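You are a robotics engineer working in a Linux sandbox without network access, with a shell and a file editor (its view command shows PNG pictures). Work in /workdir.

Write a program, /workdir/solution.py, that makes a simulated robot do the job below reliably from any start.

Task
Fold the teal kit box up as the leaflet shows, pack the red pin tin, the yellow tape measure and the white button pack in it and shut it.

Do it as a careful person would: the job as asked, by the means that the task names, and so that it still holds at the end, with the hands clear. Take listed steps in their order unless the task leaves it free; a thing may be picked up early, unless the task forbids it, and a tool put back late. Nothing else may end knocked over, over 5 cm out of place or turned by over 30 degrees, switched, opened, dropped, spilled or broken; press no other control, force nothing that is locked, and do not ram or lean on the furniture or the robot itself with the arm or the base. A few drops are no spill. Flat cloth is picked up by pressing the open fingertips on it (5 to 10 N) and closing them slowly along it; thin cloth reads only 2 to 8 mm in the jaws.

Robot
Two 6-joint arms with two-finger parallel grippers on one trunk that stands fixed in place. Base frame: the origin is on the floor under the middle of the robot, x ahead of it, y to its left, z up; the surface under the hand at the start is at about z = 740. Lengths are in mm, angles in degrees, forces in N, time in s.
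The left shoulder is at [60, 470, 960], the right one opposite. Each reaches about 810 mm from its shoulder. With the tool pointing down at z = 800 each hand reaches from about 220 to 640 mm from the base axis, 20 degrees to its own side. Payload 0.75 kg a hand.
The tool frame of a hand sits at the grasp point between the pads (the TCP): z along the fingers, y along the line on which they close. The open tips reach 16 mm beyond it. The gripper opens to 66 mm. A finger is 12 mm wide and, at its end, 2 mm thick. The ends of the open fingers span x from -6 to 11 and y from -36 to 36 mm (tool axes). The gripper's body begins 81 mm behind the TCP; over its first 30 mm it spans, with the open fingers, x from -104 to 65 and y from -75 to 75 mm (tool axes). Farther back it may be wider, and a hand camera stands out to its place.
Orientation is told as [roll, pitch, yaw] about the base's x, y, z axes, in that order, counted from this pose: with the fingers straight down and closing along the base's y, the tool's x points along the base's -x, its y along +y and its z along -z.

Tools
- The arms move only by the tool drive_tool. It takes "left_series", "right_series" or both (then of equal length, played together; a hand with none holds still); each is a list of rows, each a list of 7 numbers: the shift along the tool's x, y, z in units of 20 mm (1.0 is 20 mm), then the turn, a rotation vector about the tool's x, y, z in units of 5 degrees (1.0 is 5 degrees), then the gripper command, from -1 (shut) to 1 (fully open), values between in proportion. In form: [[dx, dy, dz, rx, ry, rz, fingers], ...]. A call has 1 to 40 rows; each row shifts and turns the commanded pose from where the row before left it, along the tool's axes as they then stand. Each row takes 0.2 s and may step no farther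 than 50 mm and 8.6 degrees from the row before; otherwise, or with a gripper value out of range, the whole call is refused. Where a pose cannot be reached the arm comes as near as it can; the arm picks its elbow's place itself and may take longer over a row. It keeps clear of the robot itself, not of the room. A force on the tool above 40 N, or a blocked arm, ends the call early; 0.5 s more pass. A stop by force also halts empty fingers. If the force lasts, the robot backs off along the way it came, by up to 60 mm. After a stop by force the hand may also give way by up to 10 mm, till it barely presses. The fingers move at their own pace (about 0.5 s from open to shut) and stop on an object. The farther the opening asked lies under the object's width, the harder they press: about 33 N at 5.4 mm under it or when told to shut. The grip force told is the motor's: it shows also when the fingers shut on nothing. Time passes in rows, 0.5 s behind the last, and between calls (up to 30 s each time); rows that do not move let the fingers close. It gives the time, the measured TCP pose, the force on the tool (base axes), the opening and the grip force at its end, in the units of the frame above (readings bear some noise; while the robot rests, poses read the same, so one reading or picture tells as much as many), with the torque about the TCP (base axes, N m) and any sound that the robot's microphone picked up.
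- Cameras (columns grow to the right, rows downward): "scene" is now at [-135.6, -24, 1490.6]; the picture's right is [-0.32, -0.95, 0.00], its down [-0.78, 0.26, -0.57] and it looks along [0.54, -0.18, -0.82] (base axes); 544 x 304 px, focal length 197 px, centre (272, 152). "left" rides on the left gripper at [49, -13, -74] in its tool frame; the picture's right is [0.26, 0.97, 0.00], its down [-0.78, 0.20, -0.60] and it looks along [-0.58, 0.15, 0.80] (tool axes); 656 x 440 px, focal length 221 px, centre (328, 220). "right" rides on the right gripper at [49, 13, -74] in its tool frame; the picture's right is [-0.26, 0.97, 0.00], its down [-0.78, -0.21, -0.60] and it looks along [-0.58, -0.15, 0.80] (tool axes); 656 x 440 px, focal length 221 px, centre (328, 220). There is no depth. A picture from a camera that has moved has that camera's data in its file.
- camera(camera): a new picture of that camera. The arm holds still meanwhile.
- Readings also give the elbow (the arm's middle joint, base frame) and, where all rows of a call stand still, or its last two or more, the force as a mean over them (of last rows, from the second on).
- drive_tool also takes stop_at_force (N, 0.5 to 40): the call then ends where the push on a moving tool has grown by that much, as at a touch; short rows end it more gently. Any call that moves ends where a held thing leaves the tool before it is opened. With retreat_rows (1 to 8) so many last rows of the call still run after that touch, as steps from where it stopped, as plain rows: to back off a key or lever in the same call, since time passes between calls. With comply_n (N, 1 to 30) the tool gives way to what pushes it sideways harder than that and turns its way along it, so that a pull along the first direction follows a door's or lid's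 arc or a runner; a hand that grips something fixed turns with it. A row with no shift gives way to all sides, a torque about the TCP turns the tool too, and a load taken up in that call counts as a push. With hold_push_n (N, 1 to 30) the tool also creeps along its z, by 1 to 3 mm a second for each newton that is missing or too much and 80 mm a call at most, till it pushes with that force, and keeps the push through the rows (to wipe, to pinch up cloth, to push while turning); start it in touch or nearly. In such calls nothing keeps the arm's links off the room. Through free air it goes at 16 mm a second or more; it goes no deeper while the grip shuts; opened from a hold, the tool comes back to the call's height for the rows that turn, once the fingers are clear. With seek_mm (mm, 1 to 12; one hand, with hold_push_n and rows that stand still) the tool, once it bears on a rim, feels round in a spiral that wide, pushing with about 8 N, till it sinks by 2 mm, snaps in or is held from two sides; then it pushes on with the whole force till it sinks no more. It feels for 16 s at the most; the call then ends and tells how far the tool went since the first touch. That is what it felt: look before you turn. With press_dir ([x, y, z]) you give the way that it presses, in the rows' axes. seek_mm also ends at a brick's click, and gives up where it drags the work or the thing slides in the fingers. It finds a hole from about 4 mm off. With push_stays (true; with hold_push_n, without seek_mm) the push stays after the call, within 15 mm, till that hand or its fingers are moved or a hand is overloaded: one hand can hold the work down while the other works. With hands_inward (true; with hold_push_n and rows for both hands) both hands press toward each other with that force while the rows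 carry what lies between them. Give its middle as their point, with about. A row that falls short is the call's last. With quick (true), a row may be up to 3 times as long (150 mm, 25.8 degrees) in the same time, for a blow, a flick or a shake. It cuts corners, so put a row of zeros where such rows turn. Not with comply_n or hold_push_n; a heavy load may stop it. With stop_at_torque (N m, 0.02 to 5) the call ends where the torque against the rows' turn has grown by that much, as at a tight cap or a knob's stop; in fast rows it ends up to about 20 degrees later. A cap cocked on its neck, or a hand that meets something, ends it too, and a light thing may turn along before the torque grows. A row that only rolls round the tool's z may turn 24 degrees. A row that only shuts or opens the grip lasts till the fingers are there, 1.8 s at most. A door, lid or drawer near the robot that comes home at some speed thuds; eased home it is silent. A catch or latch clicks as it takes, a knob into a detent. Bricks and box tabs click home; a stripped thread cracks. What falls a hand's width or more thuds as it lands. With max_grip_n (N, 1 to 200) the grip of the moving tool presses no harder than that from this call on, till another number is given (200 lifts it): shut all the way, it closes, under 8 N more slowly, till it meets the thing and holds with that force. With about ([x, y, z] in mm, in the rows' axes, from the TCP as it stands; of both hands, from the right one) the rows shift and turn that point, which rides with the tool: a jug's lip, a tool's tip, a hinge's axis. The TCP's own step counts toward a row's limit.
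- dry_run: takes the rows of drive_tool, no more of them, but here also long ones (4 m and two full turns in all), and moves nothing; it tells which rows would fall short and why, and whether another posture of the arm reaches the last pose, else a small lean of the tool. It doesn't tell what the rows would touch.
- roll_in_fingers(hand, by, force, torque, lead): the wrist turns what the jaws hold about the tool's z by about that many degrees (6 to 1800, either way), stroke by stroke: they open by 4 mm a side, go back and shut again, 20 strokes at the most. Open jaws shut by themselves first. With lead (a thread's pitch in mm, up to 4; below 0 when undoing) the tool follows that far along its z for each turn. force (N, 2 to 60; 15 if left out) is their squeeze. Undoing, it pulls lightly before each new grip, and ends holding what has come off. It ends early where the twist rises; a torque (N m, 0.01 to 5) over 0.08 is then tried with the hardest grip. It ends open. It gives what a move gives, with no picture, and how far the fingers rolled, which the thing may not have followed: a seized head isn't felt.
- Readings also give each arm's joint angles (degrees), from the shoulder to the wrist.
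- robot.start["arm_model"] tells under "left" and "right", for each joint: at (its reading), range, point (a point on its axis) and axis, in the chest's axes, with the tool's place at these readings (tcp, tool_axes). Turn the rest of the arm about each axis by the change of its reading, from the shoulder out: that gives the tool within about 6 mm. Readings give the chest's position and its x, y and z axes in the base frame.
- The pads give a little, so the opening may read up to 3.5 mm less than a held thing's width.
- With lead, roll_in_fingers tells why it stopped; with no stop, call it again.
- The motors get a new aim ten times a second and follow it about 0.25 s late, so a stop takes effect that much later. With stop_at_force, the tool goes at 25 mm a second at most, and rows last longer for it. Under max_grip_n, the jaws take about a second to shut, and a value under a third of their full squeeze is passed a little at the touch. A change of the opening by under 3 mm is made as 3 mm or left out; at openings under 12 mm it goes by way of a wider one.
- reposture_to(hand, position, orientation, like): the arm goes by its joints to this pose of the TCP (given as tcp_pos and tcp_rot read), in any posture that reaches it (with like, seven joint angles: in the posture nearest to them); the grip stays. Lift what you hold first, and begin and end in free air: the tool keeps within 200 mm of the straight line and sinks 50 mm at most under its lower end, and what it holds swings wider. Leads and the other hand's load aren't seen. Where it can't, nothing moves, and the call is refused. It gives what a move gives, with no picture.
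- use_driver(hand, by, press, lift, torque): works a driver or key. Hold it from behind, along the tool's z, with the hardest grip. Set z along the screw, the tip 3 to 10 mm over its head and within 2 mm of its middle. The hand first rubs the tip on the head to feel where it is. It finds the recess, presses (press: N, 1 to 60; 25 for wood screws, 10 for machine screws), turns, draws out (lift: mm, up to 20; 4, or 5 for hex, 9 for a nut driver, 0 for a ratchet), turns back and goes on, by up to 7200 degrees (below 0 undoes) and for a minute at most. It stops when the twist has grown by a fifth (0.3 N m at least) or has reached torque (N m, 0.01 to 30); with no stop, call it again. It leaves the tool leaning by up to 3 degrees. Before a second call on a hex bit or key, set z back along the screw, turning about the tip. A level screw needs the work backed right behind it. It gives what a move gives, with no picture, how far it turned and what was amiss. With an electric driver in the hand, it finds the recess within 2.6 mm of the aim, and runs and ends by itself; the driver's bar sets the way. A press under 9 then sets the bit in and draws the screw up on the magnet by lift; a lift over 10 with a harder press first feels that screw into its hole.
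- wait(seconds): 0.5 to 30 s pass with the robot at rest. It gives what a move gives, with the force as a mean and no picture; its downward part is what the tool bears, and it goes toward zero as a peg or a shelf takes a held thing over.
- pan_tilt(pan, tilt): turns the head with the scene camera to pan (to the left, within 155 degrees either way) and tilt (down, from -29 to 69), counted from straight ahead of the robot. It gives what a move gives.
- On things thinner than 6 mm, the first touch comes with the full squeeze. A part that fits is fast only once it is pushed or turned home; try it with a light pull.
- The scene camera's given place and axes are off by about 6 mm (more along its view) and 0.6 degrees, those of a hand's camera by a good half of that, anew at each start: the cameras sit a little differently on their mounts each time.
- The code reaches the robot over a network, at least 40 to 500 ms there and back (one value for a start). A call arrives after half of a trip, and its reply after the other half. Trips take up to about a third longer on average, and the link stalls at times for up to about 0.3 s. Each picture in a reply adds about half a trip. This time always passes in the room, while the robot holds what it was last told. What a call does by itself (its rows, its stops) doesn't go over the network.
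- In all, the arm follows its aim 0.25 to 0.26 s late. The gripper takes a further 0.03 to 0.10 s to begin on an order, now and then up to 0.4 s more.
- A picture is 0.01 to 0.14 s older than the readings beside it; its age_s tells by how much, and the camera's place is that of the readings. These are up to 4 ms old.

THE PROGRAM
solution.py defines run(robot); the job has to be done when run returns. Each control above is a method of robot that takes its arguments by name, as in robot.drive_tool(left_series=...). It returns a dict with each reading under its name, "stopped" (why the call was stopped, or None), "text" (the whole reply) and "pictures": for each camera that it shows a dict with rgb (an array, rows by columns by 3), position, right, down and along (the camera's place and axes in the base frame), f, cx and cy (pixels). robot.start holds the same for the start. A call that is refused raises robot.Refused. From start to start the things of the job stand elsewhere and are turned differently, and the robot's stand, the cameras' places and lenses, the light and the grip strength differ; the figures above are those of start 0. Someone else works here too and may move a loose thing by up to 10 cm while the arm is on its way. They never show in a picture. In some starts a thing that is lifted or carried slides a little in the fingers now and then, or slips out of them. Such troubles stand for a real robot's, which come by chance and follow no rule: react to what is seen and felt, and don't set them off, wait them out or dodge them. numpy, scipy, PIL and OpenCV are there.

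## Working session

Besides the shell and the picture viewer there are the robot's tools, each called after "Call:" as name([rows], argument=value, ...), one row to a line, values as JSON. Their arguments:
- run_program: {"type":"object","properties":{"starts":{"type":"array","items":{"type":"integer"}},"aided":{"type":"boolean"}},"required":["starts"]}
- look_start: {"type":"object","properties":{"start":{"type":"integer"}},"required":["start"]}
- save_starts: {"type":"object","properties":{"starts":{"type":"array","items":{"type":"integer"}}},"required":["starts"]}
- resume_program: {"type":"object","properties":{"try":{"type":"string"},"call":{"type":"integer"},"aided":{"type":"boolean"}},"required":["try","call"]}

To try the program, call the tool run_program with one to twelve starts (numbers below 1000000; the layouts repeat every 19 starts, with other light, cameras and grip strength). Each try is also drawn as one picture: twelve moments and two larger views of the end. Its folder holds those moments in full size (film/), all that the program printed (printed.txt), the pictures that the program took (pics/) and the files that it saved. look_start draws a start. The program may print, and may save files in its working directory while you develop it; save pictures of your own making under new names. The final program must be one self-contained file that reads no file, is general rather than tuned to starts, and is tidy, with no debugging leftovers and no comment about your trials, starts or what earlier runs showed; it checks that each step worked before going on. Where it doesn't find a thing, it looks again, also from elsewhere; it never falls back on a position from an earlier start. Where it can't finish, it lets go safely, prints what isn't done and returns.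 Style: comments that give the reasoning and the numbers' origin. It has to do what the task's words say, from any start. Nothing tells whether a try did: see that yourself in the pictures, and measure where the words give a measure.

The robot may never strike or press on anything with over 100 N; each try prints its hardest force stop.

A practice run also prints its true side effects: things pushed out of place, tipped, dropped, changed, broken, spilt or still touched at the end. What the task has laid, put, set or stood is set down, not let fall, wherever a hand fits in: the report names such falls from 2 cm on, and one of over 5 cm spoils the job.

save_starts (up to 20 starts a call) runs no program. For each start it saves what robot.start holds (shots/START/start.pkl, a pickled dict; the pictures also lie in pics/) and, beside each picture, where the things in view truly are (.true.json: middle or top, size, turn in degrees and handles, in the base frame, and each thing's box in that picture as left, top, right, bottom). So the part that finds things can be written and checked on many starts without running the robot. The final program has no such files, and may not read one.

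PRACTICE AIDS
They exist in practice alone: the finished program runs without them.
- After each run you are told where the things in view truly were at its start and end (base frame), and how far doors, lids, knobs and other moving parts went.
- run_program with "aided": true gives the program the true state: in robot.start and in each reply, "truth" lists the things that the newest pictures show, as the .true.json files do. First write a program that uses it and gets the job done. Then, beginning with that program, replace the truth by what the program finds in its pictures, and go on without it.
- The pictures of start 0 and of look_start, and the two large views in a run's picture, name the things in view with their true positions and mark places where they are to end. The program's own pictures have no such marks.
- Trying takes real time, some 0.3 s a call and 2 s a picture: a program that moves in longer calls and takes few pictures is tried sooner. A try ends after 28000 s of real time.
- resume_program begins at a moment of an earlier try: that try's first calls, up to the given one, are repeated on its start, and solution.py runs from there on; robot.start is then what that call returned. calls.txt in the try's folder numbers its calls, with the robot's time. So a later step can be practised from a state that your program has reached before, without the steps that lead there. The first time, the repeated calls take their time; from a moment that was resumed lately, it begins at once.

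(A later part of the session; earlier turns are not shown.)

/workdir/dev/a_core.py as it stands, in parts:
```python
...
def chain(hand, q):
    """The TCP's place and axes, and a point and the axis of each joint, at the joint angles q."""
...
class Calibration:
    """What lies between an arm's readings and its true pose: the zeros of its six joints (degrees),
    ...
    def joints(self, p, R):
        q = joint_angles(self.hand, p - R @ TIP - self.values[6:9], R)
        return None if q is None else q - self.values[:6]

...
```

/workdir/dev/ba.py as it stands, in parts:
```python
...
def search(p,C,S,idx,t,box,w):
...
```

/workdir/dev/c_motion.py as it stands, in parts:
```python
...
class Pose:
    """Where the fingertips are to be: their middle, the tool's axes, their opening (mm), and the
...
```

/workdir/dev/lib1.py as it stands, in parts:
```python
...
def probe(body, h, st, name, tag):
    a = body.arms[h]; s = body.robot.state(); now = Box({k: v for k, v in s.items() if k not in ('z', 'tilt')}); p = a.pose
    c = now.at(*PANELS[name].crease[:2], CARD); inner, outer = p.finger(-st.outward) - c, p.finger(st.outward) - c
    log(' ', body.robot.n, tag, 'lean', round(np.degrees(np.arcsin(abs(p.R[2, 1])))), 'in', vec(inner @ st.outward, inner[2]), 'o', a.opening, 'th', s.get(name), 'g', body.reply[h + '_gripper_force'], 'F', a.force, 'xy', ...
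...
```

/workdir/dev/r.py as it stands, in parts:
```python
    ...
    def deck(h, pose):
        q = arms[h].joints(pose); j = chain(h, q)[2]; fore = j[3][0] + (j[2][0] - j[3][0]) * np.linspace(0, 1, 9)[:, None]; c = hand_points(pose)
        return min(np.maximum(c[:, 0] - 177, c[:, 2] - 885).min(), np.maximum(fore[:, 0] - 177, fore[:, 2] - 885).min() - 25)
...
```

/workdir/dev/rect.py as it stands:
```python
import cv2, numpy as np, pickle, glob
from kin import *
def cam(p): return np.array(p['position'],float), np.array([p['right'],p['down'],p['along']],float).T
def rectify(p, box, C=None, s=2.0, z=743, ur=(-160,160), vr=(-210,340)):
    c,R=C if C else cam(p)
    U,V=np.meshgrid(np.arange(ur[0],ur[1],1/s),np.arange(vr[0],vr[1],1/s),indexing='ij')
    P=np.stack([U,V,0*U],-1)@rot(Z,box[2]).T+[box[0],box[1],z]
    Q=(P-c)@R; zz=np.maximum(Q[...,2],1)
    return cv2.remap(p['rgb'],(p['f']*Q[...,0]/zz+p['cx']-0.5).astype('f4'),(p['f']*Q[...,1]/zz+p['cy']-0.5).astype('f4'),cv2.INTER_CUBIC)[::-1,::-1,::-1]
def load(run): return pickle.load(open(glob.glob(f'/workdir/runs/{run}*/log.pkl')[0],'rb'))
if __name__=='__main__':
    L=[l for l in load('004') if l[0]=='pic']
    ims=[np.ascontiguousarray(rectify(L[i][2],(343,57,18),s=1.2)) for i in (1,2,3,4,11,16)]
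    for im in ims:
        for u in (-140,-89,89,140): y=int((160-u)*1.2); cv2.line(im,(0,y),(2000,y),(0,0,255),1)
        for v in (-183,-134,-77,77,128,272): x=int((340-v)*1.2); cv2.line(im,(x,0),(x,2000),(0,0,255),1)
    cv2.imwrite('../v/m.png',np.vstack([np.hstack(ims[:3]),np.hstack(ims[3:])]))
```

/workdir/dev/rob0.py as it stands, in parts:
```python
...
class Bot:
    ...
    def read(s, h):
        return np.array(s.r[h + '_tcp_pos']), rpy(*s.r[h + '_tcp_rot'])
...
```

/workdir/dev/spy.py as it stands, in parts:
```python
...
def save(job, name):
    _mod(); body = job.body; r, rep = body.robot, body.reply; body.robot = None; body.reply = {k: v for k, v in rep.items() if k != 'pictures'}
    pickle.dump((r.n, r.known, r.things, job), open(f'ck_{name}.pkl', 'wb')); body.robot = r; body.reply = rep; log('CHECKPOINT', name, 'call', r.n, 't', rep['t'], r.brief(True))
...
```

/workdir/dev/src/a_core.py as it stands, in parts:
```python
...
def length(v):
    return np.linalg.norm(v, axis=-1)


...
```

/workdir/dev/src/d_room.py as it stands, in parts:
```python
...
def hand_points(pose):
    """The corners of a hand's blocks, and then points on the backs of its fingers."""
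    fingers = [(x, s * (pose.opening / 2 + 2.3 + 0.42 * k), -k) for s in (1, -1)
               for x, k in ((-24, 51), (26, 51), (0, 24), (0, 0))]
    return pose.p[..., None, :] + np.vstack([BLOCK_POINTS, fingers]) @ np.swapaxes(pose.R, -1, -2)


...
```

```bash
cd /workdir/dev; cat spy.py truth.py variant.py r_full.py stub.py all.sh lg sec
```

```text
# ------------------------------- development only -------------------------------
import pickle, glob, time, sys, types, traceback
np.set_printoptions(suppress=True, precision=1, linewidth=200)
T0 = time.time()
LOG = open('log.txt', 'w')
def log(*a): print(*a, file=LOG, flush=True)
SHORT = {'left side': 'near', 'right side': 'far', 'left front ear': 'near front ear', 'right front ear': 'far front ear', 'left back ear': 'near back ear',
         'right back ear': 'far back ear', 'front wall': 'front', 'wall top': 'top', 'inner wall': 'inner', 'back wall': 'back', 'lid': 'lid', 'left lid wing': 'near wing', 'right lid wing': 'far wing'}
ABBR = {'far': 'F', 'near': 'N', 'front': 'fr', 'top': 'to', 'inner': 'in', 'back': 'ba', 'lid': 'li', 'tuck': 'tu', 'far wing': 'Fw', 'near wing': 'Nw', 'far front ear': 'Ff', 'near front ear': 'Nf', 'far back ear': 'Fb', 'near back ear': 'Nb'}
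class Spy:
    def __init__(s, robot, n=0):
        s.robot = robot; s.start = robot.start; s.Refused = robot.Refused; s.n = n; s.truth = robot.start.get('truth'); s.last = robot.start; s.bad = 0; s.known = {}; s.things = {}; s.shown = {}; s.note()
    def __getattr__(s, name):
        def call(**kw):
            r = getattr(s.robot, name)(**kw); s.n += 1; s.truth = r.get('truth', s.truth); s.note()
            if 'left_tcp_pos' in r: s.last = r
            if r.get('t', 0) > VARIANT.get('limit', 1e9) or time.time() - T0 > VARIANT.get('wall', 1e9): raise RuntimeError('time cap')
            extra = [l for l in r['text'].split('\n') if not l.startswith(('t:', 'left_', 'right_', 'chest', 'left joints', 'right joints', 'head', 'taken', 'stops so far'))]
            if extra: log('   !', s.n, str(extra)[:220])
            return r
        return call
    def note(s):
        for t in s.truth or []:
            s.things[t['name']] = t
            if t['name'] == 'teal kit box': s.known.update(x=t['centre'][0], y=t['centre'][1], yaw=t['yaw'], z=t['centre'][2], tilt=t['tilt'])
            elif 'now' in t and t['name'].startswith('teal'): s.known[SHORT.get(t['name'][13:], 'tuck')] = t['now']
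    def state(s): return {k: v for k, v in s.known.items() if k not in ('z', 'tilt')}
    def brief(s, full=False):
        out = [f'{ABBR.get(k, k)}={v:g}' for k, v in s.known.items() if (abs(v) > .5 and (k != 'z' or v > 742) if full else abs(v - s.shown.get(k, 0)) >= 1)]
        s.shown.update({k: v for k, v in s.known.items() if full or abs(v - s.shown.get(k, 0)) >= 1}); return ' '.join(out)
JOB = None
def who():
    skip = ('play', 'spy_play', 'move', 'fly', 'follow', 'who', '<listcomp>', '<dictcomp>', 'spy_look', 'look')
    return next(f'{f.name}' for f in traceback.extract_stack()[::-1] if f.name not in skip)
_play = Body.play
def spy_play(self, paths, free=False, **options):
    done = _play(self, paths, free, **options); box = JOB.box if JOB else None; parts = []
    for h in paths:
        a = self.arms[h]; R = box.R if box else np.eye(3)
        parts.append(f"{h[0]} {np.round(box.local(a.pose.p) if box else a.pose.p).astype(int)} e{(a.pose.p - a.goal.p + a.ahead) @ R} F{np.round(a.force @ R).astype(int)} o{a.opening:.0f} g{self.reply[h + '_gripper_force']:.0f}")
    log(' ', self.robot.n, who(), *parts, '|', self.robot.brief()); return done
Body.play = spy_play
PICS = []
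_look = Body.look
def spy_look(self, name):
    view = _look(self, name)
    PICS.append(dict(n=self.robot.n, name=name, q=view.q, opening=view.opening, truth=dict(self.robot.known), things=dict(self.robot.things), who=[f.name for f in traceback.extract_stack()[-5:-1]], prior=JOB.box.state if JOB and JOB.box else None,
                     cal={h: a.cal.values for h, a in self.arms.items()}, arms={h: (a.q, a.opening) for h, a in self.arms.items()}, scene_error=self.scene_error, frame=getattr(JOB, 'frame', None), asked=getattr(JOB, 'asked', None)))
    return view
Body.look = spy_look
def timed(cls, name, show=lambda *a: ''):
    f = getattr(cls, name)
    def g(self, *a, **k):
        t = time.process_time(); log(f'>{name}', *[x for x in a if isinstance(x, (str, int, float, np.ndarray))]); r = f(self, *a, **k)
        if show(r) != '': log(f'<{name}', show(r), f'cpu {time.process_time() - t:.1f}')
        return r
    setattr(cls, name, g)
timed(Placer, 'best_placing', lambda r: str(r)); timed(Folder, 'stroke'); timed(Folder, 'lift'); timed(Tray, 'push_ear'); timed(Tray, 'roll_front'); timed(Tray, 'crease_front'); timed(Lid, 'raise_back'); timed(Lid, 'push_shut'); timed(Packer, 'pack')
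_choose = Placer.choose
def spy_choose(self, step):
    r = _choose(self, step); log('  margin', step.__qualname__.split('.')[0], round(r[0], 1)); return r
Placer.choose = spy_choose
def _mod():
    m = types.ModuleType('solmod'); sys.modules['solmod'] = m
    for k, v in list(globals().items()):
        if isinstance(v, type) and v.__module__ in (__name__, 'solmod', 'builtins') and k[0].isupper(): v.__module__ = 'solmod'; setattr(m, k, v)
def save(job, name):
    _mod(); body = job.body; r, rep = body.robot, body.reply; body.robot = None; body.reply = {k: v for k, v in rep.items() if k != 'pictures'}
    pickle.dump((r.n, r.known, r.things, job), open(f'ck_{name}.pkl', 'wb')); body.robot = r; body.reply = rep; log('CHECKPOINT', name, 'call', r.n, 't', rep['t'], r.brief(True))
def job_from(robot, run, name):
    global JOB
    _mod(); n, known, things, JOB = pickle.load(open(glob.glob(f'/workdir/runs/{run}*/ck_{name}.pkl')[0], 'rb'))
    JOB.body.robot = Spy(robot, n); JOB.body.robot.known = {**known, **JOB.body.robot.known}; JOB.body.robot.things = {**things, **JOB.body.robot.things}; return JOB
def to_seen(job, p, yaw):
    """true frame -> the frame of the calibration"""
    true, seen = job.frame; d = seen[2] - true[2]
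    return (rot(Z, d) @ (vec(p[0], p[1], 0) - true * [1, 1, 0]) + seen * [1, 1, 0])[:2], yaw + d
def true_observe(self, *hands):
    r = self.body.robot
    for h in hands: self.body.look(h)
    if len(hands) != 1: self.body.look('scene')
    st = r.state(); p, yaw = to_seen(self, (st['x'], st['y']), st['yaw'])
    self.box = self.box.but(st).placed((*p, yaw)); log('   ->', r.n, r.brief(True))
    if 'box leaflet' in r.things:
        t = r.things['box leaflet']; p, yaw = to_seen(self, vec(*t['centre']) - rot(Z, t['yaw'] + 90) @ X * 96, t['yaw'] + 90); self.leaflet = Leaflet(p, yaw)
    elif self.leaflet is None: self.leaflet = Leaflet((max(self.box['x'] + 151, 474), 140), 0)
    if 'notions board' not in r.things and self.board is None: self.board = Board((450, -240), 0)
    if 'notions board' in r.things:
        t = r.things['notions board']; self.board = Board(*to_seen(self, t['centre'], t['yaw']))
Room.observe = true_observe
def true_things(self):
    self.body.look('right'); self.things = {}
    for name in SIZES:
        if name not in self.body.robot.things: self.body.look('scene')
        t = self.body.robot.things[name]; p, yaw = to_seen(self, t['centre'], t['yaw']); self.things[name] = Thing(name, (*p, t['foot_top_z'][0]), yaw)
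        log('   thing', name, t['centre'], t['yaw'], t['tilt'])
Room.find_things = true_things
def begin(robot):
    global JOB
    JOB = job = Job(Body(Spy(robot))); misses = job.survey(); st = job.body.robot.state()
    job.frame = (vec(st['x'], st['y'], st['yaw']), job.box.placing)
    log('SURVEY', *job.frame, [(len(r), np.median(abs(r)).round(2).item()) for r in misses]); [log(a.cal.values) for a in job.arms.values()]
    job.observe(); return job
def layout_of(robot):
    t = next(t for t in robot.start['truth'] if t['name'] == 'teal kit box')
    return int(np.argmin(length(np.load('/workdir/dev/trueposes.npy')[:, :3] - [*t['centre'][:2], t['yaw']])))
def stages(job, first='fold_sides', last=None):
    names = ['fold_sides', 'fold_ears', 'lock_front', 'fold_flaps', 'stand_back', 'pack_all', 'shut']
    for name in names[names.index(first):names.index(last) + 1 if last else None]:
        try:
            getattr(job, name)(); save(job, name)
        except Exception as e:
            log(traceback.format_exc()); print('failed in', name, repr(e)[:70], round(job.body.reply['t']))
            if 'time cap' in repr(e): break
            try:
                for h in HANDS: job.let_go(h, 60)
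                job.observe(*HANDS)
            except Exception: log(traceback.format_exc()); break
        finally: pickle.dump(PICS, open('pics.pkl', 'wb'))
    print(job.body.robot.brief(True), 'wall', round(time.time() - T0))
VARIANT = dict(side=(170, 200, 20), tries=2, tuck=(48, 42, 115), limit=1650, wall=7400, G=16)
def run(robot):
    try: job = begin(robot)
    except Exception as e: log(traceback.format_exc()); pickle.dump(PICS, open('pics.pkl', 'wb')); return print('survey failed', repr(e))
    stages(job)
# kinematic dry run of the whole job: python3 stub.py STARTS...
import os, sys, pickle, json, glob, time
os.makedirs('/tmp/off', exist_ok=True); os.chdir('/tmp/off')
exec(open('/workdir/solution.py').read())
TP = np.load('/workdir/dev/trueposes.npy')
class Kin:
    Refused = Exception
    def __init__(s, n):
        s.start = pickle.load(open(f'/workdir/shots/{n}/start.pkl', 'rb')); s.pose = {h: read_pose(s.start, h) for h in HANDS}; s.open = {h: 66 for h in HANDS}; s.t = 0; s.pics = 0
        s.start['truth'] = [t for f in glob.glob(f'/workdir/shots/{n}/pics/*.true.json') for t in json.load(open(f))['things']]
    def reply(s):
        r = dict(stopped=None, text='t: 0', t=s.t)
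        for h, (p, R) in s.pose.items():
            r.update({h + '_tcp_pos': p, h + '_tcp_rot': Rotation.from_matrix(R @ FINGERS_DOWN).as_euler('xyz', degrees=True), h + '_opening': s.open[h], h + '_contact_force': np.zeros(3), h + '_gripper_force': 5})
        return r
    def drive_tool(s, **kw):
        for h in HANDS:
            for row in kw.get(h + '_series', []):
                p, R = s.pose[h]; s.pose[h] = (p + R @ np.array(row[:3]) * 20, R @ turn_by(np.array(row[3:6]) * 5)); s.open[h] = (row[6] + 1) * 33
                assert length(np.array(row[:3])) <= 2.5 and length(np.array(row[3:6])) <= 1.72
        s.t += 0.2 * len(kw.get('left_series', kw.get('right_series'))) + 0.7
        return s.reply()
    def camera(s, camera): s.pics += 1; return {**s.reply(), 'pictures': s.start['pictures']}
def give(self, q, pose): return _give(self, q, pose) * (np.ndim(q) > 1)
_give = Arm.give; Arm.give = give
def observe(self, *hands):
    self.body.looked = True; self.body.robot.robot.pics += len(hands)
    if self.box['inner'] == 103: self.body.heard += 'click'; self.box = self.box.but(far=89, near=89)
    for w in ('far wing', 'near wing', 'tuck', 'far', 'near'):
        if self.box[w] == 85: self.box = self.box.but({w: 91})
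Room.observe = observe
_slide = Placer.slide
def slide(self, placing): self.slides.append((who(), np.round(placing).astype(int).tolist())); _slide(self, placing)
Placer.slide = slide
for n in map(int, sys.argv[1:]):
    LOG = open(f'log{n}.txt', 'w'); t0 = time.time()
    robot = Kin(n); JOB = job = Job(Body(Spy(robot))); job.slides = []
    for a in job.arms.values(): a.lag[:] = 0; a.learn = lambda b: None
    job.box = Box(dict(zip(('x', 'y', 'yaw'), TP[n][:3]))); job.frame = (job.box.placing,) * 2
    T = job.body.robot.things
    T.setdefault('box leaflet', dict(centre=(632, 147, 0) if n == 16 else (max(TP[n][0] + 247, 570), 140, 0), yaw=-90))
    if 'notions board' not in T: T['notions board'] = dict(centre=(vec(*T['red pin tin']['centre']) + T['white button pack']['centre']) / 2, yaw=T['red pin tin']['yaw'] - 3)
    t = T['box leaflet']; job.leaflet = Leaflet(vec(*t['centre']) - rot(Z, t['yaw'] + 90) @ X * 96, t['yaw'] + 90)
    t = T.get('notions board'); job.board = Board(t['centre'], t['yaw'])
    for k in SIZES:
        if k not in T: T[k] = dict(centre=2 * vec(*t['centre']) - next(T[o]['centre'] for o in SIZES if o in T and o[0] != 'y') if k[0] != 'y' else t['centre'], yaw=t['yaw'], tilt=0, foot_top_z=[749, 769])
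    for h in HANDS[::-1]: job.body.fly(h, job.PARK[h])
    save = lambda *a: None
    try: stages(job)
    except Exception as e: print('ERR', repr(e))
    print(n, 'foot', round(job.leaflet.foot[0]), 'calls', job.body.robot.n, 't', round(robot.t), 'pics', robot.pics, 'cpu', round(time.time() - t0), np.round(TP[n][:3]), [s[1] for s in job.slides])
cd /workdir/dev; (python3 stub.py 0 1 2 3 4 5 6 7 8 16 > /tmp/a.txt 2>&1 &  python3 stub.py 9 10 11 12 13 14 15 17 18 > /tmp/b.txt 2>&1; wait); cat /tmp/a.txt /tmp/b.txt | grep -v '^x=\|^done' | cut -c1-250 | sed 's/, /,/g'
#!/bin/bash
d=$(ls -d /workdir/runs/${1:-}* | tail -1); echo $d; sed 's/  */ /g; s/\[ /[/g; s/ \]/]/g' $d/log.txt | cut -c1-${2:-260}; tail -c 1500 $d/printed.txt
#!/bin/bash
# sec RUNDIR_SUFFIX from-regex lines width
sed 's/  */ /g; s/\[ /[/g; s/ \]/]/g' $(ls -d /workdir/runs/$1* | tail -1)/log.txt | awk -v n=${3:-30} "/$2/{f=1} f&&c<n{print; c++}" | sed 's/\.\([] ]\)/\1/g' | cut -c1-${4:-130}
```

```bash
cd /workdir/dev; cat r.py; cat env.py; ls ../runs | tail -30; python3 - <<'E'
import pickle,glob
P=pickle.load(open(glob.glob('/workdir/runs/053_*/probe.pkl')[0],'rb'))
print(len(P)); 
for s in P[:6]: print(s[0], s[1][12][0].round(), s[2][:300].replace('\n',' | '))
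E
```

```text
def run(robot):
    rng = np.random.default_rng(int(time.time() * 1000) % 2 ** 31); flat = Box(dict(x=0, y=0, yaw=0)); out = []
    up = flat.but(far=80, near=80); ears = with_ears(up); made = made_up(ears)
    groups = [(strokes_on('far'), flat), (strokes_on('near'), flat), (strokes_on('near'), flat), (strokes_on('near wing'), made), (strokes_on('tuck'), made), *[(ear_step(e), up) for e in EARS], (crease_step, ears), (roll_step, ears),
              (back_step, made), (shut_step, made), (handles('right'), flat), (handles('right'), ears), (handles('left'), flat)]
    groups = [[(h, p) for way in step(b) for h, ps in way.poses.items() for p in ps] for step, b in groups]
    arms = {h: Arm(h, robot.start) for h in HANDS}; t0 = time.time()
    def deck(h, pose):
        q = arms[h].joints(pose); j = chain(h, q)[2]; fore = j[3][0] + (j[2][0] - j[3][0]) * np.linspace(0, 1, 9)[:, None]; c = hand_points(pose)
        return min(np.maximum(c[:, 0] - 177, c[:, 2] - 885).min(), np.maximum(fore[:, 0] - 177, fore[:, 2] - 885).min() - 25)
    while time.time() - t0 < 420:
        g = groups[rng.integers(len(groups))]; h, pose = g[rng.integers(len(g))]; arm = arms[h]
        pose = pose.placed(vec(520, rng.uniform(-40, 330), rng.uniform(-30, 25))).shifted(Z * rng.uniform(-10, 25)); pose = pose.but(R=turn_by(rng.normal(0, 3, 3)) @ pose.R)
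        x = next((x for x in range(0, 400, 8) if deck(h, pose.shifted(-x * X)) < 0), None)
        if x is None: continue
        line = [pose.shifted((d - x) * X) for d in np.arange(48, -57, -4)]
        if not all(inside_range(arm.joints(p)) > 2 for p in line[::4]): continue
        high = line[0].shifted(Z * 90)
        if not arm.reaches(high): continue
        sw = arm.swing(arm.pose, high); path = [sw[i] for i in np.linspace(0, len(sw) - 1, 9).round().astype(int)[1:]] + line
        p0, R0 = arm.command; rows = []
        for P in path:
            p = P.p - P.R @ TIP; rows.append([float(v) for v in (*((p - p0) @ R0 / 20), *(turn_of(R0.T @ P.R) / 5), 2 * min(P.opening, 66) / 66 - 1)]); p0, R0 = p, P.R
        try: text = robot.dry_run(**{h + '_series': rows})['text']
        except Exception as e: text = 'ERR' + repr(e)
        out.append((h, [(P.p, P.R, P.opening) for P in line], text))
    pickle.dump(out, open('probe.pkl', 'wb')); print(len(out))
from rect import *
from mont import *
import sys
TP=np.load('trueposes.npy')
ims=[]
for i in range(19):
    d=pickle.load(open(f'../shots/{i}/start.pkl','rb')); p=d['pictures']['scene']
    im=np.ascontiguousarray(rectify(p,(0,0,0),s=.4,z=740,ur=(50,750),vr=(-400,560)))
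    for x in range(100,800,100): cv2.line(im,(0,int((750-x)*.4)),(999,int((750-x)*.4)),(0,0,255) if x==300 else (90,90,200),1)
    for y in range(-400,600,200): cv2.line(im,(int((560-y)*.4),0),(int((560-y)*.4),999),(0,0,255) if y==0 else (90,90,200),1)
    cv2.putText(im,str(i),(4,20),0,.7,(0,255,255),2); ims.append(im)
ims.append(ims[0]*0)
cv2.imwrite('../v/m.png',np.vstack([np.hstack(ims[r*5:r*5+5]) for r in range(4)]))
047_start168
048_start130
049_start130
050_start130
051_start19
051_start20
051_start21
051_start22
051_start23
051_start24
051_start25
051_start26
051_start27
051_start28
051_start29
051_start30
052_start31
052_start32
052_start33
052_start34
052_start35
052_start36
052_start37
052_start39
052_start40
052_start42
052_start47
052_start48
053_start19
053_start21
235
left [196. 346. 767.] left hand would fall short: row 20, 21, 22, 23, 24, 25, 26, 27, 28, 29, 30, 31, 32, 33, 34, 35 (row 20: the arm would meet the robot's body; short by 3.0 mm and 0.0 degrees; no clear posture reaches the last pose from here)
left [258. 568. 748.] left hand would fall short: row 23, 24, 25, 26, 27, 28, 29, 30, 31, 32, 33, 34, 35 (row 23: the arm would meet the robot's body; short by 5.0 mm and 0.0 degrees; no clear posture reaches the last pose from here)
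left [188. 220. 750.] left hand would fall short: row 19, 20, 21, 22, 23, 24, 25, 26, 27, 28, 29, 30, 31, 32, 33, 34, 35 (row 19: the arm would meet the robot's body; short by 6.0 mm and 0.0 degrees; no clear posture reaches the last pose from here)
left [187. 134. 776.] left hand would fall short: row 19, 20, 21, 22, 23, 24, 25, 26, 27, 28, 29, 30, 31, 32, 33, 34, 35 (row 19: the arm would meet the robot's body; short by 7.0 mm and 0.0 degrees; no clear posture reaches the last pose from here)
left [188. 414. 784.] left hand would fall short: row 19, 20, 21, 22, 23, 24, 25, 26, 27, 28, 29, 30, 31, 32, 33, 34, 35 (row 19: the arm would meet the robot's body; short by 6.0 mm and 0.0 degrees; no clear posture reaches the last pose from here)
left [279. 410. 858.] left hand would fall short: row 30, 31, 32, 33, 34, 35 (row 30: the arm would meet the robot's body; short by 4.0 mm and 0.0 degrees; no clear posture reaches the last pose from here; it does with the tool turned by [7.0, 8.0, -11.0] degrees about the base axes)
```

```bash
cd /workdir/dev; cp r.py old/r_probe.py; cp r_full.py r.py; cat > lib.py <<'E'
import glob, pickle, sys, os, time
for f in sorted(glob.glob('/workdir/dev/src/*.py')): exec(compile(open(f).read(), f, 'exec'))
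VARIANT = dict(side=(170, 200, 20), tries=2, tuck=(48, 42, 115), limit=1650, wall=7400, G=16)
np.set_printoptions(suppress=True, precision=1, linewidth=200)
E
cat > deck.py <<'E'
exec(open('/workdir/dev/lib.py').read())
P=[s for f in glob.glob('/workdir/runs/053_*/probe.pkl') for s in pickle.load(open(f,'rb'))]
S=[]
for h,line,text in P:
    m=re.search(r'\(row (\d+): ([^;]*);\s*short by ([\d.]+) mm',text)
    if not m:
        S.append((h,line,None,text[:80])); continue
    r=int(m.group(1)); 
    S.append((h,line,(r,m.group(2),float(m.group(3))),text))
from collections import Counter
print(Counter(s[2][1] if s[2] else s[3] for s in S))
D=[]
for h,line,k,t in S:
    if k and 'body' in k[1] and k[0]>9:
        p,R,o=line[k[0]-9]; pose=Pose(p+X*k[2],R,o); q=Calibration(h).joints(pose.p,pose.R); D.append((h,pose,q,k[0],k[2]))
print(len(D))
rows=[]
for h,pose,q,r,sh in D:
    j=chain(h,q)[2]; c=hand_points(pose); d=np.maximum(c[:,0]-177,c[:,2]-885); i=d.argmin()
    fore=j[3][0]+(j[2][0]-j[3][0])*np.linspace(0,1,9)[:,None]; f=np.maximum(fore[:,0]-177,fore[:,2]-885)
    rows.append((h=='left',d.min(),i//8,c[i,0],c[i,1],c[i,2],f.min(),*j[3][0],*j[2][0],sh))
rows=np.array(rows); np.save('/tmp/deck.npy',rows); pickle.dump([(h,p.p,p.R,p.opening,q) for h,p,q,_,_ in D],open('/tmp/deck.pkl','wb'))
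for b in range(5):
    m=rows[:,2]==b
    if m.any(): print(b,m.sum(),np.percentile(rows[m,1],[0,10,50,90,100]),np.percentile(rows[m,6],[0,10,50,90,100]))
print(rows[rows[:,1]>14][:60].round().astype(int))
E
python3 deck.py
```

```text
Counter({"the arm would meet the robot's body": 448, 'the arm would meet the other arm': 73, 'every row is in reach': 52})
448
0 250 [-38.3 -24.3 -14.6  -2.8  12.7] [ 13.1  49.8  78.7  98.  126.3]
1 90 [-42.6 -40.5 -22.6  -5.   -2.1] [ 13.1  33.1  62.6  97.2 132.2]
4 108 [-32.  -17.5   3.6  13.1  14.5] [ 98.9 118.7 136.2 162.4 175.4]
[[   1   14    4  191   93  762  111  336   62  920  208  251 1114    5]
 [   1   14    4  191  188  787  137  352  219  929  223  329 1177    7]
 [   1   14    4  191  398  784  130  336  356  940  220  404 1212    7]
 [   1   15    4  192  165  784  113  333   76  922  207  258 1124    7]]
```

```bash
cd /workdir/dev; grep -n -m6 -B2 -A1 "robot's body\|meet the" ../runs/052_start34/log.txt | sed 's/  */ /g' | cut -c1-260 | head -24; echo; grep -n -m4 -B2 -A1 "robot's body\|meet the" ../runs/052_start42/log.txt | sed 's/  */ /g' | cut -c1-260 | head -16; grep -c "meet the" ../runs/052_*/log.txt; grep -h "meet the" ../runs/052_*/log.txt | sed 's/.*(row [0-9]*: //; s/short by.*//' | sort | uniq -c
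```

```text
164- 162 slide r [ 0 -158 16] e[-1.3 0.6 -0.5] F[ 0 0 -5] o0 g26 | 
165- 163 slide l [ 46 145 4] e[-0.3 -0.3 0.4] F[-2 2 11] o0 g23 r [ 1 -158 6] e[-0.2 0.5 0. ] F[-2 -3 14] o0 g26 | 
166: ! 165 ["right hand out of reach, approached as far as the arm can: row 21 (row 21: the arm would meet the robot's body; short by 4.0 mm and 1.0 degrees)"]
167- 165 slide l [209 348 4] e[0. 0. 0.] F[-13 7 24] o0 g23 r [51 83 7] e[0. 0. 0.] F[ 8 1 11] o0 g26 | x=332 y=303 yaw=-6
168: ! 166 ["right hand out of reach, approached as far as the arm can: row 1 (row 1: the arm would meet the robot's body; short by 9.0 mm and 1.0 degrees)"]
169- 166 slide l [214 345 4] e[0. 0. 0.] F[-13 6 24] o0 g23 r [50 84 7] e[0. 0. 0.] F[ 7 2 11] o0 g26 | x=334 yaw=-7
170: ! 167 ["right hand out of reach, approached as far as the arm can: row 1 (row 1: the arm would meet the robot's body; short by 8.0 mm and 1.0 degrees)"]
171- 167 slide l [219 342 4] e[0. 0. 0.] F[-16 7 27] o0 g23 r [50 85 7] e[0. 0. 0.] F[ 7 2 10] o0 g25 | x=336 yaw=-8
172: ! 168 ["right hand out of reach, approached as far as the arm can: row 1 (row 1: the arm would meet the robot's body; short by 8.0 mm and 1.0 degrees)"]
173- 168 slide l [223 340 3] e[0. 0. 0.] F[-17 6 28] o0 g23 r [49 85 7] e[0. 0. 0.] F[7 2 9] o0 g26 | x=338 yaw=-9
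../runs/052_start31/log.txt:0
../runs/052_start32/log.txt:0
../runs/052_start33/log.txt:4
../runs/052_start34/log.txt:0
../runs/052_start35/log.txt:0
../runs/052_start36/log.txt:0
../runs/052_start37/log.txt:0
../runs/052_start39/log.txt:0
../runs/052_start40/log.txt:0
../runs/052_start42/log.txt:48
../runs/052_start47/log.txt:1
../runs/052_start48/log.txt:0
     53 the arm would meet the robot's body; 
```

```bash
cd /workdir/dev; cat > deck2.py <<'E'
exec(open('/workdir/dev/lib.py').read())
D=pickle.load(open('/tmp/deck.pkl','rb'))
P=np.array([d[1] for d in D]); R=np.array([d[2] for d in D]); O=np.array([d[3] for d in D])
J=[chain(d[0],d[4])[2] for d in D]; W=np.array([j[3][0] for j in J]); E=np.array([j[2][0] for j in J])
def dist(pts,X0,Z0):
    b=np.stack([pts[...,0]-X0,pts[...,2]-Z0],-1); return length(np.maximum(b,0))+np.minimum(b.max(-1),0)
t=np.linspace(0,1,9)[:,None]
def caps(x):
    X0,Z0=x[:2]; out=[]
    for k in range((len(x)-3)//7):
        a,b,r=x[3+7*k:6+7*k],x[6+7*k:9+7*k],x[9+7*k]
        pts=P[:,None]+(a+(b-a)*t)@R.transpose(0,2,1); out.append(dist(pts,X0,Z0).min(1)-r)
    out.append(dist(W[:,None]+(E-W)[:,None]*t,X0,Z0).min(1)-x[2])
    return np.array(out)
best=None
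rng=np.random.default_rng(0)
for trial in range(12):
    x0=np.r_[165,860,35, 0,0,-20,0,0,-200,25, 0,-55,-115,0,55,-115,25, -85,0,-135,45,0,-100,20]+rng.normal(0,6,24)*(trial>0)
    r=least_squares(lambda x: np.r_[caps(x).min(0),(x-x0)*.02],x0,loss='soft_l1',f_scale=2)
    if best is None or r.cost<best.cost: best=r
x=best.x; print(best.cost,x[:3],x[3:].reshape(-1,7)); c=caps(x); print(np.percentile(c.min(0),[0,5,25,50,75,95,100]),np.bincount(c.argmin(0)))
E
python3 deck2.py
```

```text
2097.397176675183 [105.8 806.4  35.5] [[  -4.   -27.9  -24.8  -11.9   65.4 -175.6   91.9]
 [  -7.9  -43.7  -99.1   -2.3   37.6  -84.2  105.5]
 [ -78.1  -14.2 -127.6  111.7  -20.7  -83.9   18.8]]
[-30.3  -7.4  -2.4   0.    2.3   9.   21.6] [162 246  40]
```

```bash
cd /workdir/dev; sed -n '150,182p' ../runs/052_start42/log.txt | sed 's/  */ /g' | cut -c1-200; grep -n "out of reach" ../runs/052_start34/log.txt | head -5 | cut -c1-250;  grep -n -B3 "out of reach" ../runs/052_start33/log.txt ../runs/052_start47/log.txt | sed 's/  */ /g'| head -24 | cut -c1-250; python3 - <<'E'
exec(open('/workdir/dev/lib.py').read())
P=pickle.load(open('/workdir/runs/052_start42/pics.pkl','rb'))
for p in P:
    if 160<p['n']<200 and p['name']=='right':
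        q,o=p['arms']['right']; t,R,j=chain('right',q); print(p['n'],q,t,R[:,2],R[:,0],j[3][0],j[2][0]); 
E
```

```text
 ! 150 ['stopped in row 1 (left hand): the force on the tool passed its limit at 44 N (the readings are from after the stop); the commanded pose is now the measured one']
 150 stroke l [67 5 15] e[0. 0. 0.] F[ 0 -2 3] o32 g0 | x=305 F=122.5 Fb=-5.8 Ff=-5.7
 151 stroke l [76 0 81] e[-1.8 0.1 -0.3] F[-3 8 1] o66 g0 | x=292 y=66 yaw=16 z=742 F=82.2
 -> 152 x=292 y=66 yaw=16 F=82.2 Fb=-5.8 Nb=1 Ff=-5.7 Nf=0.8
 margin strokes_on -25.0
>best_placing
<best_placing [360. 320. -25.] cpu 1.4
 153 go l [ 45 145 76] e[-0.8 -0.8 2.4] F[ 2 -4 -2] o0 g23 | 
 154 go r [ 0 -155 74] e[-1.4 3.2 -2.5] F[-5 -3 3] o0 g26 | 
 -> 157 x=292 y=66 yaw=16 F=82.2 Fb=-5.8 Nb=1 Ff=-5.7 Nf=0.8
 158 slide l [ 47 146 11] e[ 0.8 0.8 -2.4] F[-1 0 3] o0 g23 | 
 159 slide l [ 48 146 14] e[2. 0. 0.3] F[ 2 -5 -4] o0 g23 | 
 160 slide l [ 46 146 14] e[-0.6 0.1 0.1] F[ 2 -2 -4] o0 g22 | 
 161 slide r [ -3 -158 14] e[-4.5 0.2 -2.5] F[-3 -1 3] o0 g25 | 
 162 slide r [ 0 -158 16] e[-1.3 0.6 -0.5] F[ 0 0 -5] o0 g26 | 
 163 slide l [ 46 145 4] e[-0.3 -0.3 0.4] F[-2 2 11] o0 g23 r [ 1 -158 6] e[-0.2 0.5 0. ] F[-2 -3 14] o0 g26 | 
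 ! 165 ["right hand out of reach, approached as far as the arm can: row 21 (row 21: the arm would meet the robot's body; short by 4.0 mm and 1.0 degrees)"]
 165 slide l [209 348 4] e[0. 0. 0.] F[-13 7 24] o0 g23 r [51 83 7] e[0. 0. 0.] F[ 8 1 11] o0 g26 | x=332 y=303 yaw=-6
 ! 166 ["right hand out of reach, approached as far as the arm can: row 1 (row 1: the arm would meet the robot's body; short by 9.0 mm and 1.0 degrees)"]
 166 slide l [214 345 4] e[0. 0. 0.] F[-13 6 24] o0 g23 r [50 84 7] e[0. 0. 0.] F[ 7 2 11] o0 g26 | x=334 yaw=-7
 ! 167 ["right hand out of reach, approached as far as the arm can: row 1 (row 1: the arm would meet the robot's body; short by 8.0 mm and 1.0 degrees)"]
 167 slide l [219 342 4] e[0. 0. 0.] F[-16 7 27] o0 g23 r [50 85 7] e[0. 0. 0.] F[ 7 2 10] o0 g25 | x=336 yaw=-8
 ! 168 ["right hand out of reach, approached as far as the arm can: row 1 (row 1: the arm would meet the robot's body; short by 8.0 mm and 1.0 degrees)"]
 168 slide l [223 340 3] e[0. 0. 0.] F[-17 6 28] o0 g23 r [49 85 7] e[0. 0. 0.] F[7 2 9] o0 g26 | x=338 yaw=-9
 ! 169 ["right hand out of reach, approached as far as the arm can: row 1 (row 1: the arm would meet the robot's body; short by 6.0 mm and 2.0 degrees)"]
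 169 slide l [225 339 4] e[0. 0. 0.] F[-15 3 25] o0 g22 r [48 86 7] e[0. 0. 0.] F[ 7 2 10] o0 g25 | x=339
 -> 172 x=339 y=303 yaw=-9 F=81.7 Fb=-5.8 Nb=1 Ff=-5.7 Nf=0.8
 margin strokes_on -25.0
>best_placing
<best_placing [360. 320. -25.] cpu 1.3
 173 go l [ 5 202 67] e[ 3.8 6.3 -6.5] F[ 5 0 -2] o0 g23 | 
 ! 174 ["right hand out of reach, approached as far as the arm can: row 1 (row 1: the arm would meet the robot's body; short by 5.0 mm and 1.0 degrees)"]
 174 go r [ -2 -144 7] e[0. 0. 0.] F[ 6 3 11] o0 g26 | 
132:   ! 131 ['right hand out of reach, approached as far as the arm can: row 4 (row 4: joint 2 at its end (1 is at the shoulder); short by 3.0 mm and 0.0 degrees)']
166:   ! 133 ['right hand out of reach, approached as far as the arm can: row 6 (row 6: joint 2 at its end (1 is at the shoulder); short by 6.0 mm and 1.0 degrees)']
556:   ! 427 ['right hand out of reach, approached as far as the arm can: row 2 (row 2: joint 2 at its end (1 is at the shoulder); short by 6.0 mm and 1.0 degrees)', 'stopped in row 3 (right hand): the force on the tool passed its li
../runs/052_start33/log.txt-8- 15 survey r [ 291 -122 895] e[ 0.7 -2.1 -4.5] F[-4 -6 0] o66 g0 | 
../runs/052_start33/log.txt-9- 17 survey r [293 -53 849] e[ 2.7 -2.6 -1.1] F[1 1 2] o66 g0 | 
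../runs/052_start33/log.txt-10- 19 survey r [291 -50 869] e[ 1.3 0.1 -1.2] F[-5 -8 -1] o66 g0 | 
../runs/052_start33/log.txt:11: ! 22 ["right hand out of reach, approached as far as the arm can: row 3 (row 3: the arm would meet the robot's body; short by 9.0 mm and 4.0 degrees)"]
../runs/052_start33/log.txt-12- 22 survey r [ 222 -343 857] e[0. 0. 0.] F[5 2 0] o66 g0 | 
../runs/052_start33/log.txt:13: ! 24 ["right hand out of reach, approached as far as the arm can: row 4 (row 4: the arm would meet the robot's body; short by 3.0 mm and 3.0 degrees)"]
../runs/052_start33/log.txt-14- 24 survey r [ 227 -334 860] e[0. 0. 0.] F[-4 -1 -1] o66 g0 | 
../runs/052_start33/log.txt:15: ! 26 ["right hand out of reach, approached as far as the arm can: row 1 (row 1: the arm would meet the robot's body; short by 5.0 mm and 5.0 degrees)"]
--
../runs/052_start33/log.txt-22->best_placing
../runs/052_start33/log.txt-23-<best_placing [324. -20. 0.] cpu 2.1
../runs/052_start33/log.txt-24- 30 go l [ 45 191 77] e[-1. -4.3 3.7] F[-1 3 2] o0 g26 | 
../runs/052_start33/log.txt:25: ! 31 ["right hand out of reach, approached as far as the arm can: row 1 (row 1: the arm would meet the robot's body; short by 4.0 mm and 1.0 degrees)"]
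--
../runs/052_start33/log.txt-61- 66 set_astride r [112 -55 3] e[ 1.3 -0.3 2.2] F[-6 -5 26] o65 g0 | 
../runs/052_start33/log.txt-62- 67 catch_rim r [113 -58 3] e[ 3.5 -2.7 0.7] F[11 6 17] o49 g3 | x=316 y=-21 yaw=-1 F=3.3
../runs/052_start33/log.txt-63- 68 lean_over r [108 -60 15] e[-3.9 -2.8 -0.4] F[ 9 6 18] o47 g11 | y=-18 yaw=-3 F=28.1
../runs/052_start33/log.txt:64: ! 69 ['right hand out of reach, approached as far as the arm can: row 2 (row 2: joint 6 at its end (1 is at the shoulder); short by 6.0 mm and 4.0 degrees)']
--
../runs/052_start33/log.txt-103- 99 lift r [109 -55 3] e[-0.8 -0.2 1.7] F[-1 -1 6] o66 g0 | 
../runs/052_start33/log.txt-104- 100 catch_rim r [110 -55 4] e[-0.4 -0.3 0.6] F[ 4 5 10] o66 g0 | 
../runs/052_start33/log.txt-105- 101 catch_rim r [106 -57 3] e[-2.3 -1.7 0.3] F[5 2 8] o59 g6 | x=298 y=-12 yaw=-5 z=741
../runs/052_start33/log.txt:106: ! 102 ['right hand out of reach, approached as far as the arm can: row 7 (row 7: joint 6 at its end (1 is at the shoulder); short by 3.0 mm and 5.0 degrees)']
../runs/052_start33/log.txt-107- 102 lean_over r [ 93 -57 15] e[0. 0. 0.] F[4 2 9] o49 g0 | x=288 y=-10 yaw=-6 F=12.7
171 [ 69.9  58.4  62.9 -11.5  17.3  14.3] [303.7 160.2 761.4] [ 0.3  0.6 -0.7] [-0.3 -0.7 -0.7] [246.9  39.7 910.3] [ 158.7 -200.8 1066.4]
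183 [ 69.9  58.3  63.1 -11.4  17.4  14.2] [302.6 160.  761.8] [ 0.3  0.6 -0.7] [-0.3 -0.7 -0.7] [246.1  39.7 911. ] [ 158.3 -200.9 1067.2]
195 [ 70.   58.3  63.1 -11.4  17.6  14.2] [301.6 160.  761.7] [ 0.3  0.6 -0.7] [-0.3 -0.7 -0.7] [245.3  40.2 911.3] [ 157.8 -200.8 1067.2]
```

```bash
cd /workdir/runs; ls 052_start42 052_start42/film | head -40; grep -h "out of reach" 052_*/log.txt 051_*/log.txt | sed 's/.*\(left\|right\) hand out/\1/; s/of reach.*(row [0-9]*: //; s/short by.*//' | sort | uniq -c
```

```text
052_start42:
calls.txt
film
film.png
log.txt
pics
pics.pkl
printed.txt
solution.py

052_start42/film:
00_0s.png
01_32s.png
02_78s.png
03_94s.png
04_115s.png
05_147s.png
06_208s.png
07_253s.png
08_291s.png
09_359s.png
10_430s.png
11_452s.png
     25 left joint 6 at its end (1 is at the shoulder); 
     14 left the arm can't take that pose from this posture; 
      1 left the arm would meet the robot's body; 
      3 right joint 2 at its end (1 is at the shoulder); 
      6 right joint 6 at its end (1 is at the shoulder); 
      1 right the arm can't take that pose from this posture; 
     52 right the arm would meet the robot's body; 
```

View /workdir/runs/052_start42/film/10_430s.png

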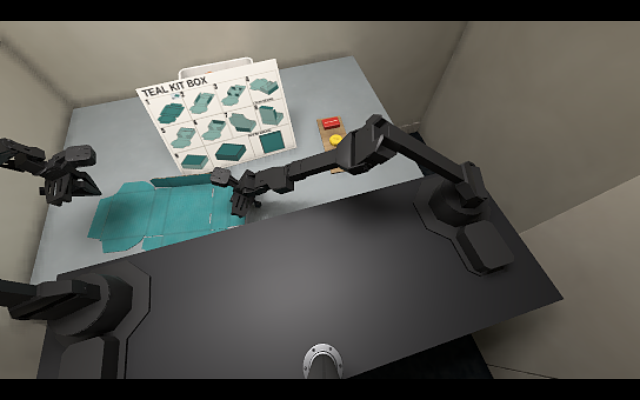

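```bash
cd /workdir/runs; grep -B2 -A1 "left hand out of reach" 052_*/log.txt | sed 's/  */ /g; s/052_start//; s/log.txt//; s/hand out of reach, approached as far as the arm can//' | cut -c1-170 | awk 'NR<=60'
```

```text
32/- 350 catch_rim l [ 99 205 3] e[ 0.9 0.5 -0.1] F[ 9 -1 17] o50 g13 | x=374 Fw=3.8
32/- 351 lean_over l [ 98 207 14] e[1.7 1.5 0.1] F[ 5 -2 13] o46 g8 | x=373 y=211 Fw=31.8
32/: ! 352 ["left : row 1 (row 1: the arm can't take that pose from this posture; short by 4.0 mm and 1.0 degrees)"]
32/- 352 lean_over l [ 98 207 14] e[0. 0. 0.] F[ 6 -2 13] o45 g7 | 
32/: ! 353 ["left : row 1 (row 1: the arm can't take that pose from this posture; short by 10.0 mm and 2.0 degrees)"]
32/- 353 lift l [ 96 206 15] e[0. 0. 0.] F[ 1 -1 14] o43 g0 | x=371 Fw=11.3
--
32/- 361 catch_rim l [100 206 3] e[-0.3 1.2 -0.1] F[ 4 -1 10] o60 g0 | 
32/- 362 catch_rim l [ 97 206 3] e[-0.8 1.5 0.1] F[ 7 0 10] o56 g7 | yaw=4
32/: ! 363 ["left : row 6 (row 6: the arm can't take that pose from this posture; short by 5.0 mm and 2.0 degrees)"]
32/- 363 lean_over l [ 90 207 13] e[0. 0. 0.] F[3 0 4] o46 g0 | x=353 y=210 Fw=16.4
32/: ! 364 ["left : row 2 (row 2: the arm can't take that pose from this posture; short by 9.0 mm and 1.0 degrees)"]
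32/- 364 lift l [102 205 25] e[0. 0. 0.] F[ 4 -2 -2] o46 g0 | 
--
32/- 372 catch_rim l [100 205 3] e[ 0.7 -0.1 0.2] F[ 5 -2 9] o60 g0 | x=354
32/- 373 catch_rim l [ 98 205 3] e[ 0.2 -0.3 0.3] F[ 5 -1 8] o56 g7 | 
32/: ! 374 ["left : row 6 (row 6: the arm can't take that pose from this posture; short by 7.0 mm and 2.0 degrees)"]
32/- 374 lean_over l [ 93 207 13] e[0. 0. 0.] F[ 4 -1 3] o47 g0 | x=349 y=209 yaw=6 Fw=30.3
32/: ! 375 ["left : row 1 (row 1: the arm can't take that pose from this posture; short by 3.0 mm and 1.0 degrees)"]
32/- 375 lift l [ 93 207 14] e[0. 0. 0.] F[ 3 -2 7] o47 g2 | 
--
32/- 381 catch_rim l [100 206 3] e[0.6 1.4 0. ] F[5 0 8] o60 g0 | 
32/- 382 catch_rim l [ 96 206 3] e[-0.6 1. 0.2] F[ 6 -1 8] o56 g7 | x=346
32/: ! 383 ["left : row 6 (row 6: the arm can't take that pose from this posture; short by 6.0 mm and 2.0 degrees)"]
32/- 383 lean_over l [ 92 209 13] e[0. 0. 0.] F[ 2 -1 4] o45 g3 | x=343 y=209 yaw=7 Fw=44.8
--
32/- 390 catch_rim l [ 99 207 3] e[-0.5 1.6 0. ] F[ 5 -1 8] o60 g0 | 
32/- 391 catch_rim l [ 96 206 3] e[-1.5 1.4 0.2] F[5 0 9] o55 g5 | x=346 yaw=8
32/: ! 392 ["left : row 6 (row 6: the arm can't take that pose from this posture; short by 8.0 mm and 2.0 degrees)"]
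32/- 392 lean_over l [ 90 209 13] e[0. 0. 0.] F[4 0 4] o44 g3 | x=338 y=211 Fw=43.3
32/: ! 393 ["left : row 2 (row 2: the arm can't take that pose from this posture; short by 8.0 mm and 2.0 degrees)"]
32/- 393 lift l [ 90 208 13] e[0. 0. 0.] F[-1 -1 9] o43 g2 | Fw=44.6
--
32/- 399 catch_rim l [ 99 205 3] e[0. 0.1 0.1] F[ 5 -1 5] o57 g0 | 
32/- 400 catch_rim l [ 95 205 3] e[-1.9 0.5 0.1] F[4 0 6] o54 g6 | x=335 y=210
32/: ! 401 ["left : row 6 (row 6: the arm can't take that pose from this posture; short by 6.0 mm and 3.0 degrees)"]
32/- 401 lean_over l [ 91 207 13] e[0. 0. 0.] F[ 1 -1 3] o42 g2 | x=331 y=209 yaw=10 Fw=42.6
--
32/- 408 catch_rim l [ 98 205 3] e[-0.4 0.3 -0. ] F[ 3 -1 11] o60 g0 | 
32/- 409 catch_rim l [ 97 205 3] e[ 0. -0.1 -0.1] F[ 4 0 10] o56 g7 | 
32/: ! 410 ["left : row 5 (row 5: the arm can't take that pose from this posture; short by 4.0 mm and 2.0 degrees)"]
32/- 410 lean_over l [ 94 206 12] e[0. 0. 0.] F[4 0 7] o52 g5 | y=209 Fw=47.9
32/: ! 411 ["left : row 1 (row 1: the arm can't take that pose from this posture; short by 4.0 mm and 2.0 degrees)"]
32/- 411 lift l [ 93 206 13] e[0. 0. 0.] F[ 5 -1 6] o52 g0 | x=333 Fw=45.1
--
39/- 203 catch_rim l [ 95 205 2] e[-3.4 -0.2 -1.2] F[ 7 4 17] o48 g12 | Fw=4.2
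39/- 204 lean_over l [ 91 203 12] e[-1.4 -2. -1.6] F[ 9 5 13] o43 g7 | x=394 y=508 yaw=-3 Ff=-13.2 Fw=31.6
39/: ! 205 ['left : row 2 (row 2: joint 6 at its end (1 is at the shoulder); short by 2.0 mm and 5.0 degrees)']
39/- 205 lean_over l [ 90 203 14] e[0. 0. 0.] F[ 8 5 12] o42 g5 | x=392 Ff=-14.9 Fw=34.6
--
39/- 215 catch_rim l [ 97 205 2] e[-1. 0.1 -0.9] F[10 4 19] o48 g9 | x=392 y=508 Ff=-12.6 Fw=11.5
39/- 216 lean_over l [ 93 204 13] e[-1.2 -1.1 -1.1] F[11 4 17] o45 g8 | x=387 y=509 yaw=-4 Fw=42.1
39/: ! 217 ['left : row 2 (row 2: joint 6 at its end (1 is at the shoulder); short by 3.0 mm and 5.0 degrees)']
39/- 217 lean_over l [ 92 204 14] e[0. 0. 0.] F[ 9 4 15] o45 g7 | x=386 Fw=45.5
--
39/- 225 catch_rim l [ 98 204 2] e[-1.2 -0.8 -0.8] F[ 6 5 11] o60 g0 | 
39/- 226 catch_rim l [ 94 204 2] e[-3.4 -0.9 -0.9] F[ 2 -1 12] o51 g9 | 
39/: ! 227 ['left : row 8 (row 8: joint 6 at its end (1 is at the shoulder); short by 9.0 mm and 5.0 degrees)']
39/- 227 lean_over l [ 87 204 13] e[0. 0. 0.] F[6 1 8] o40 g4 | x=375 yaw=-2 Fw=37.3
--
```

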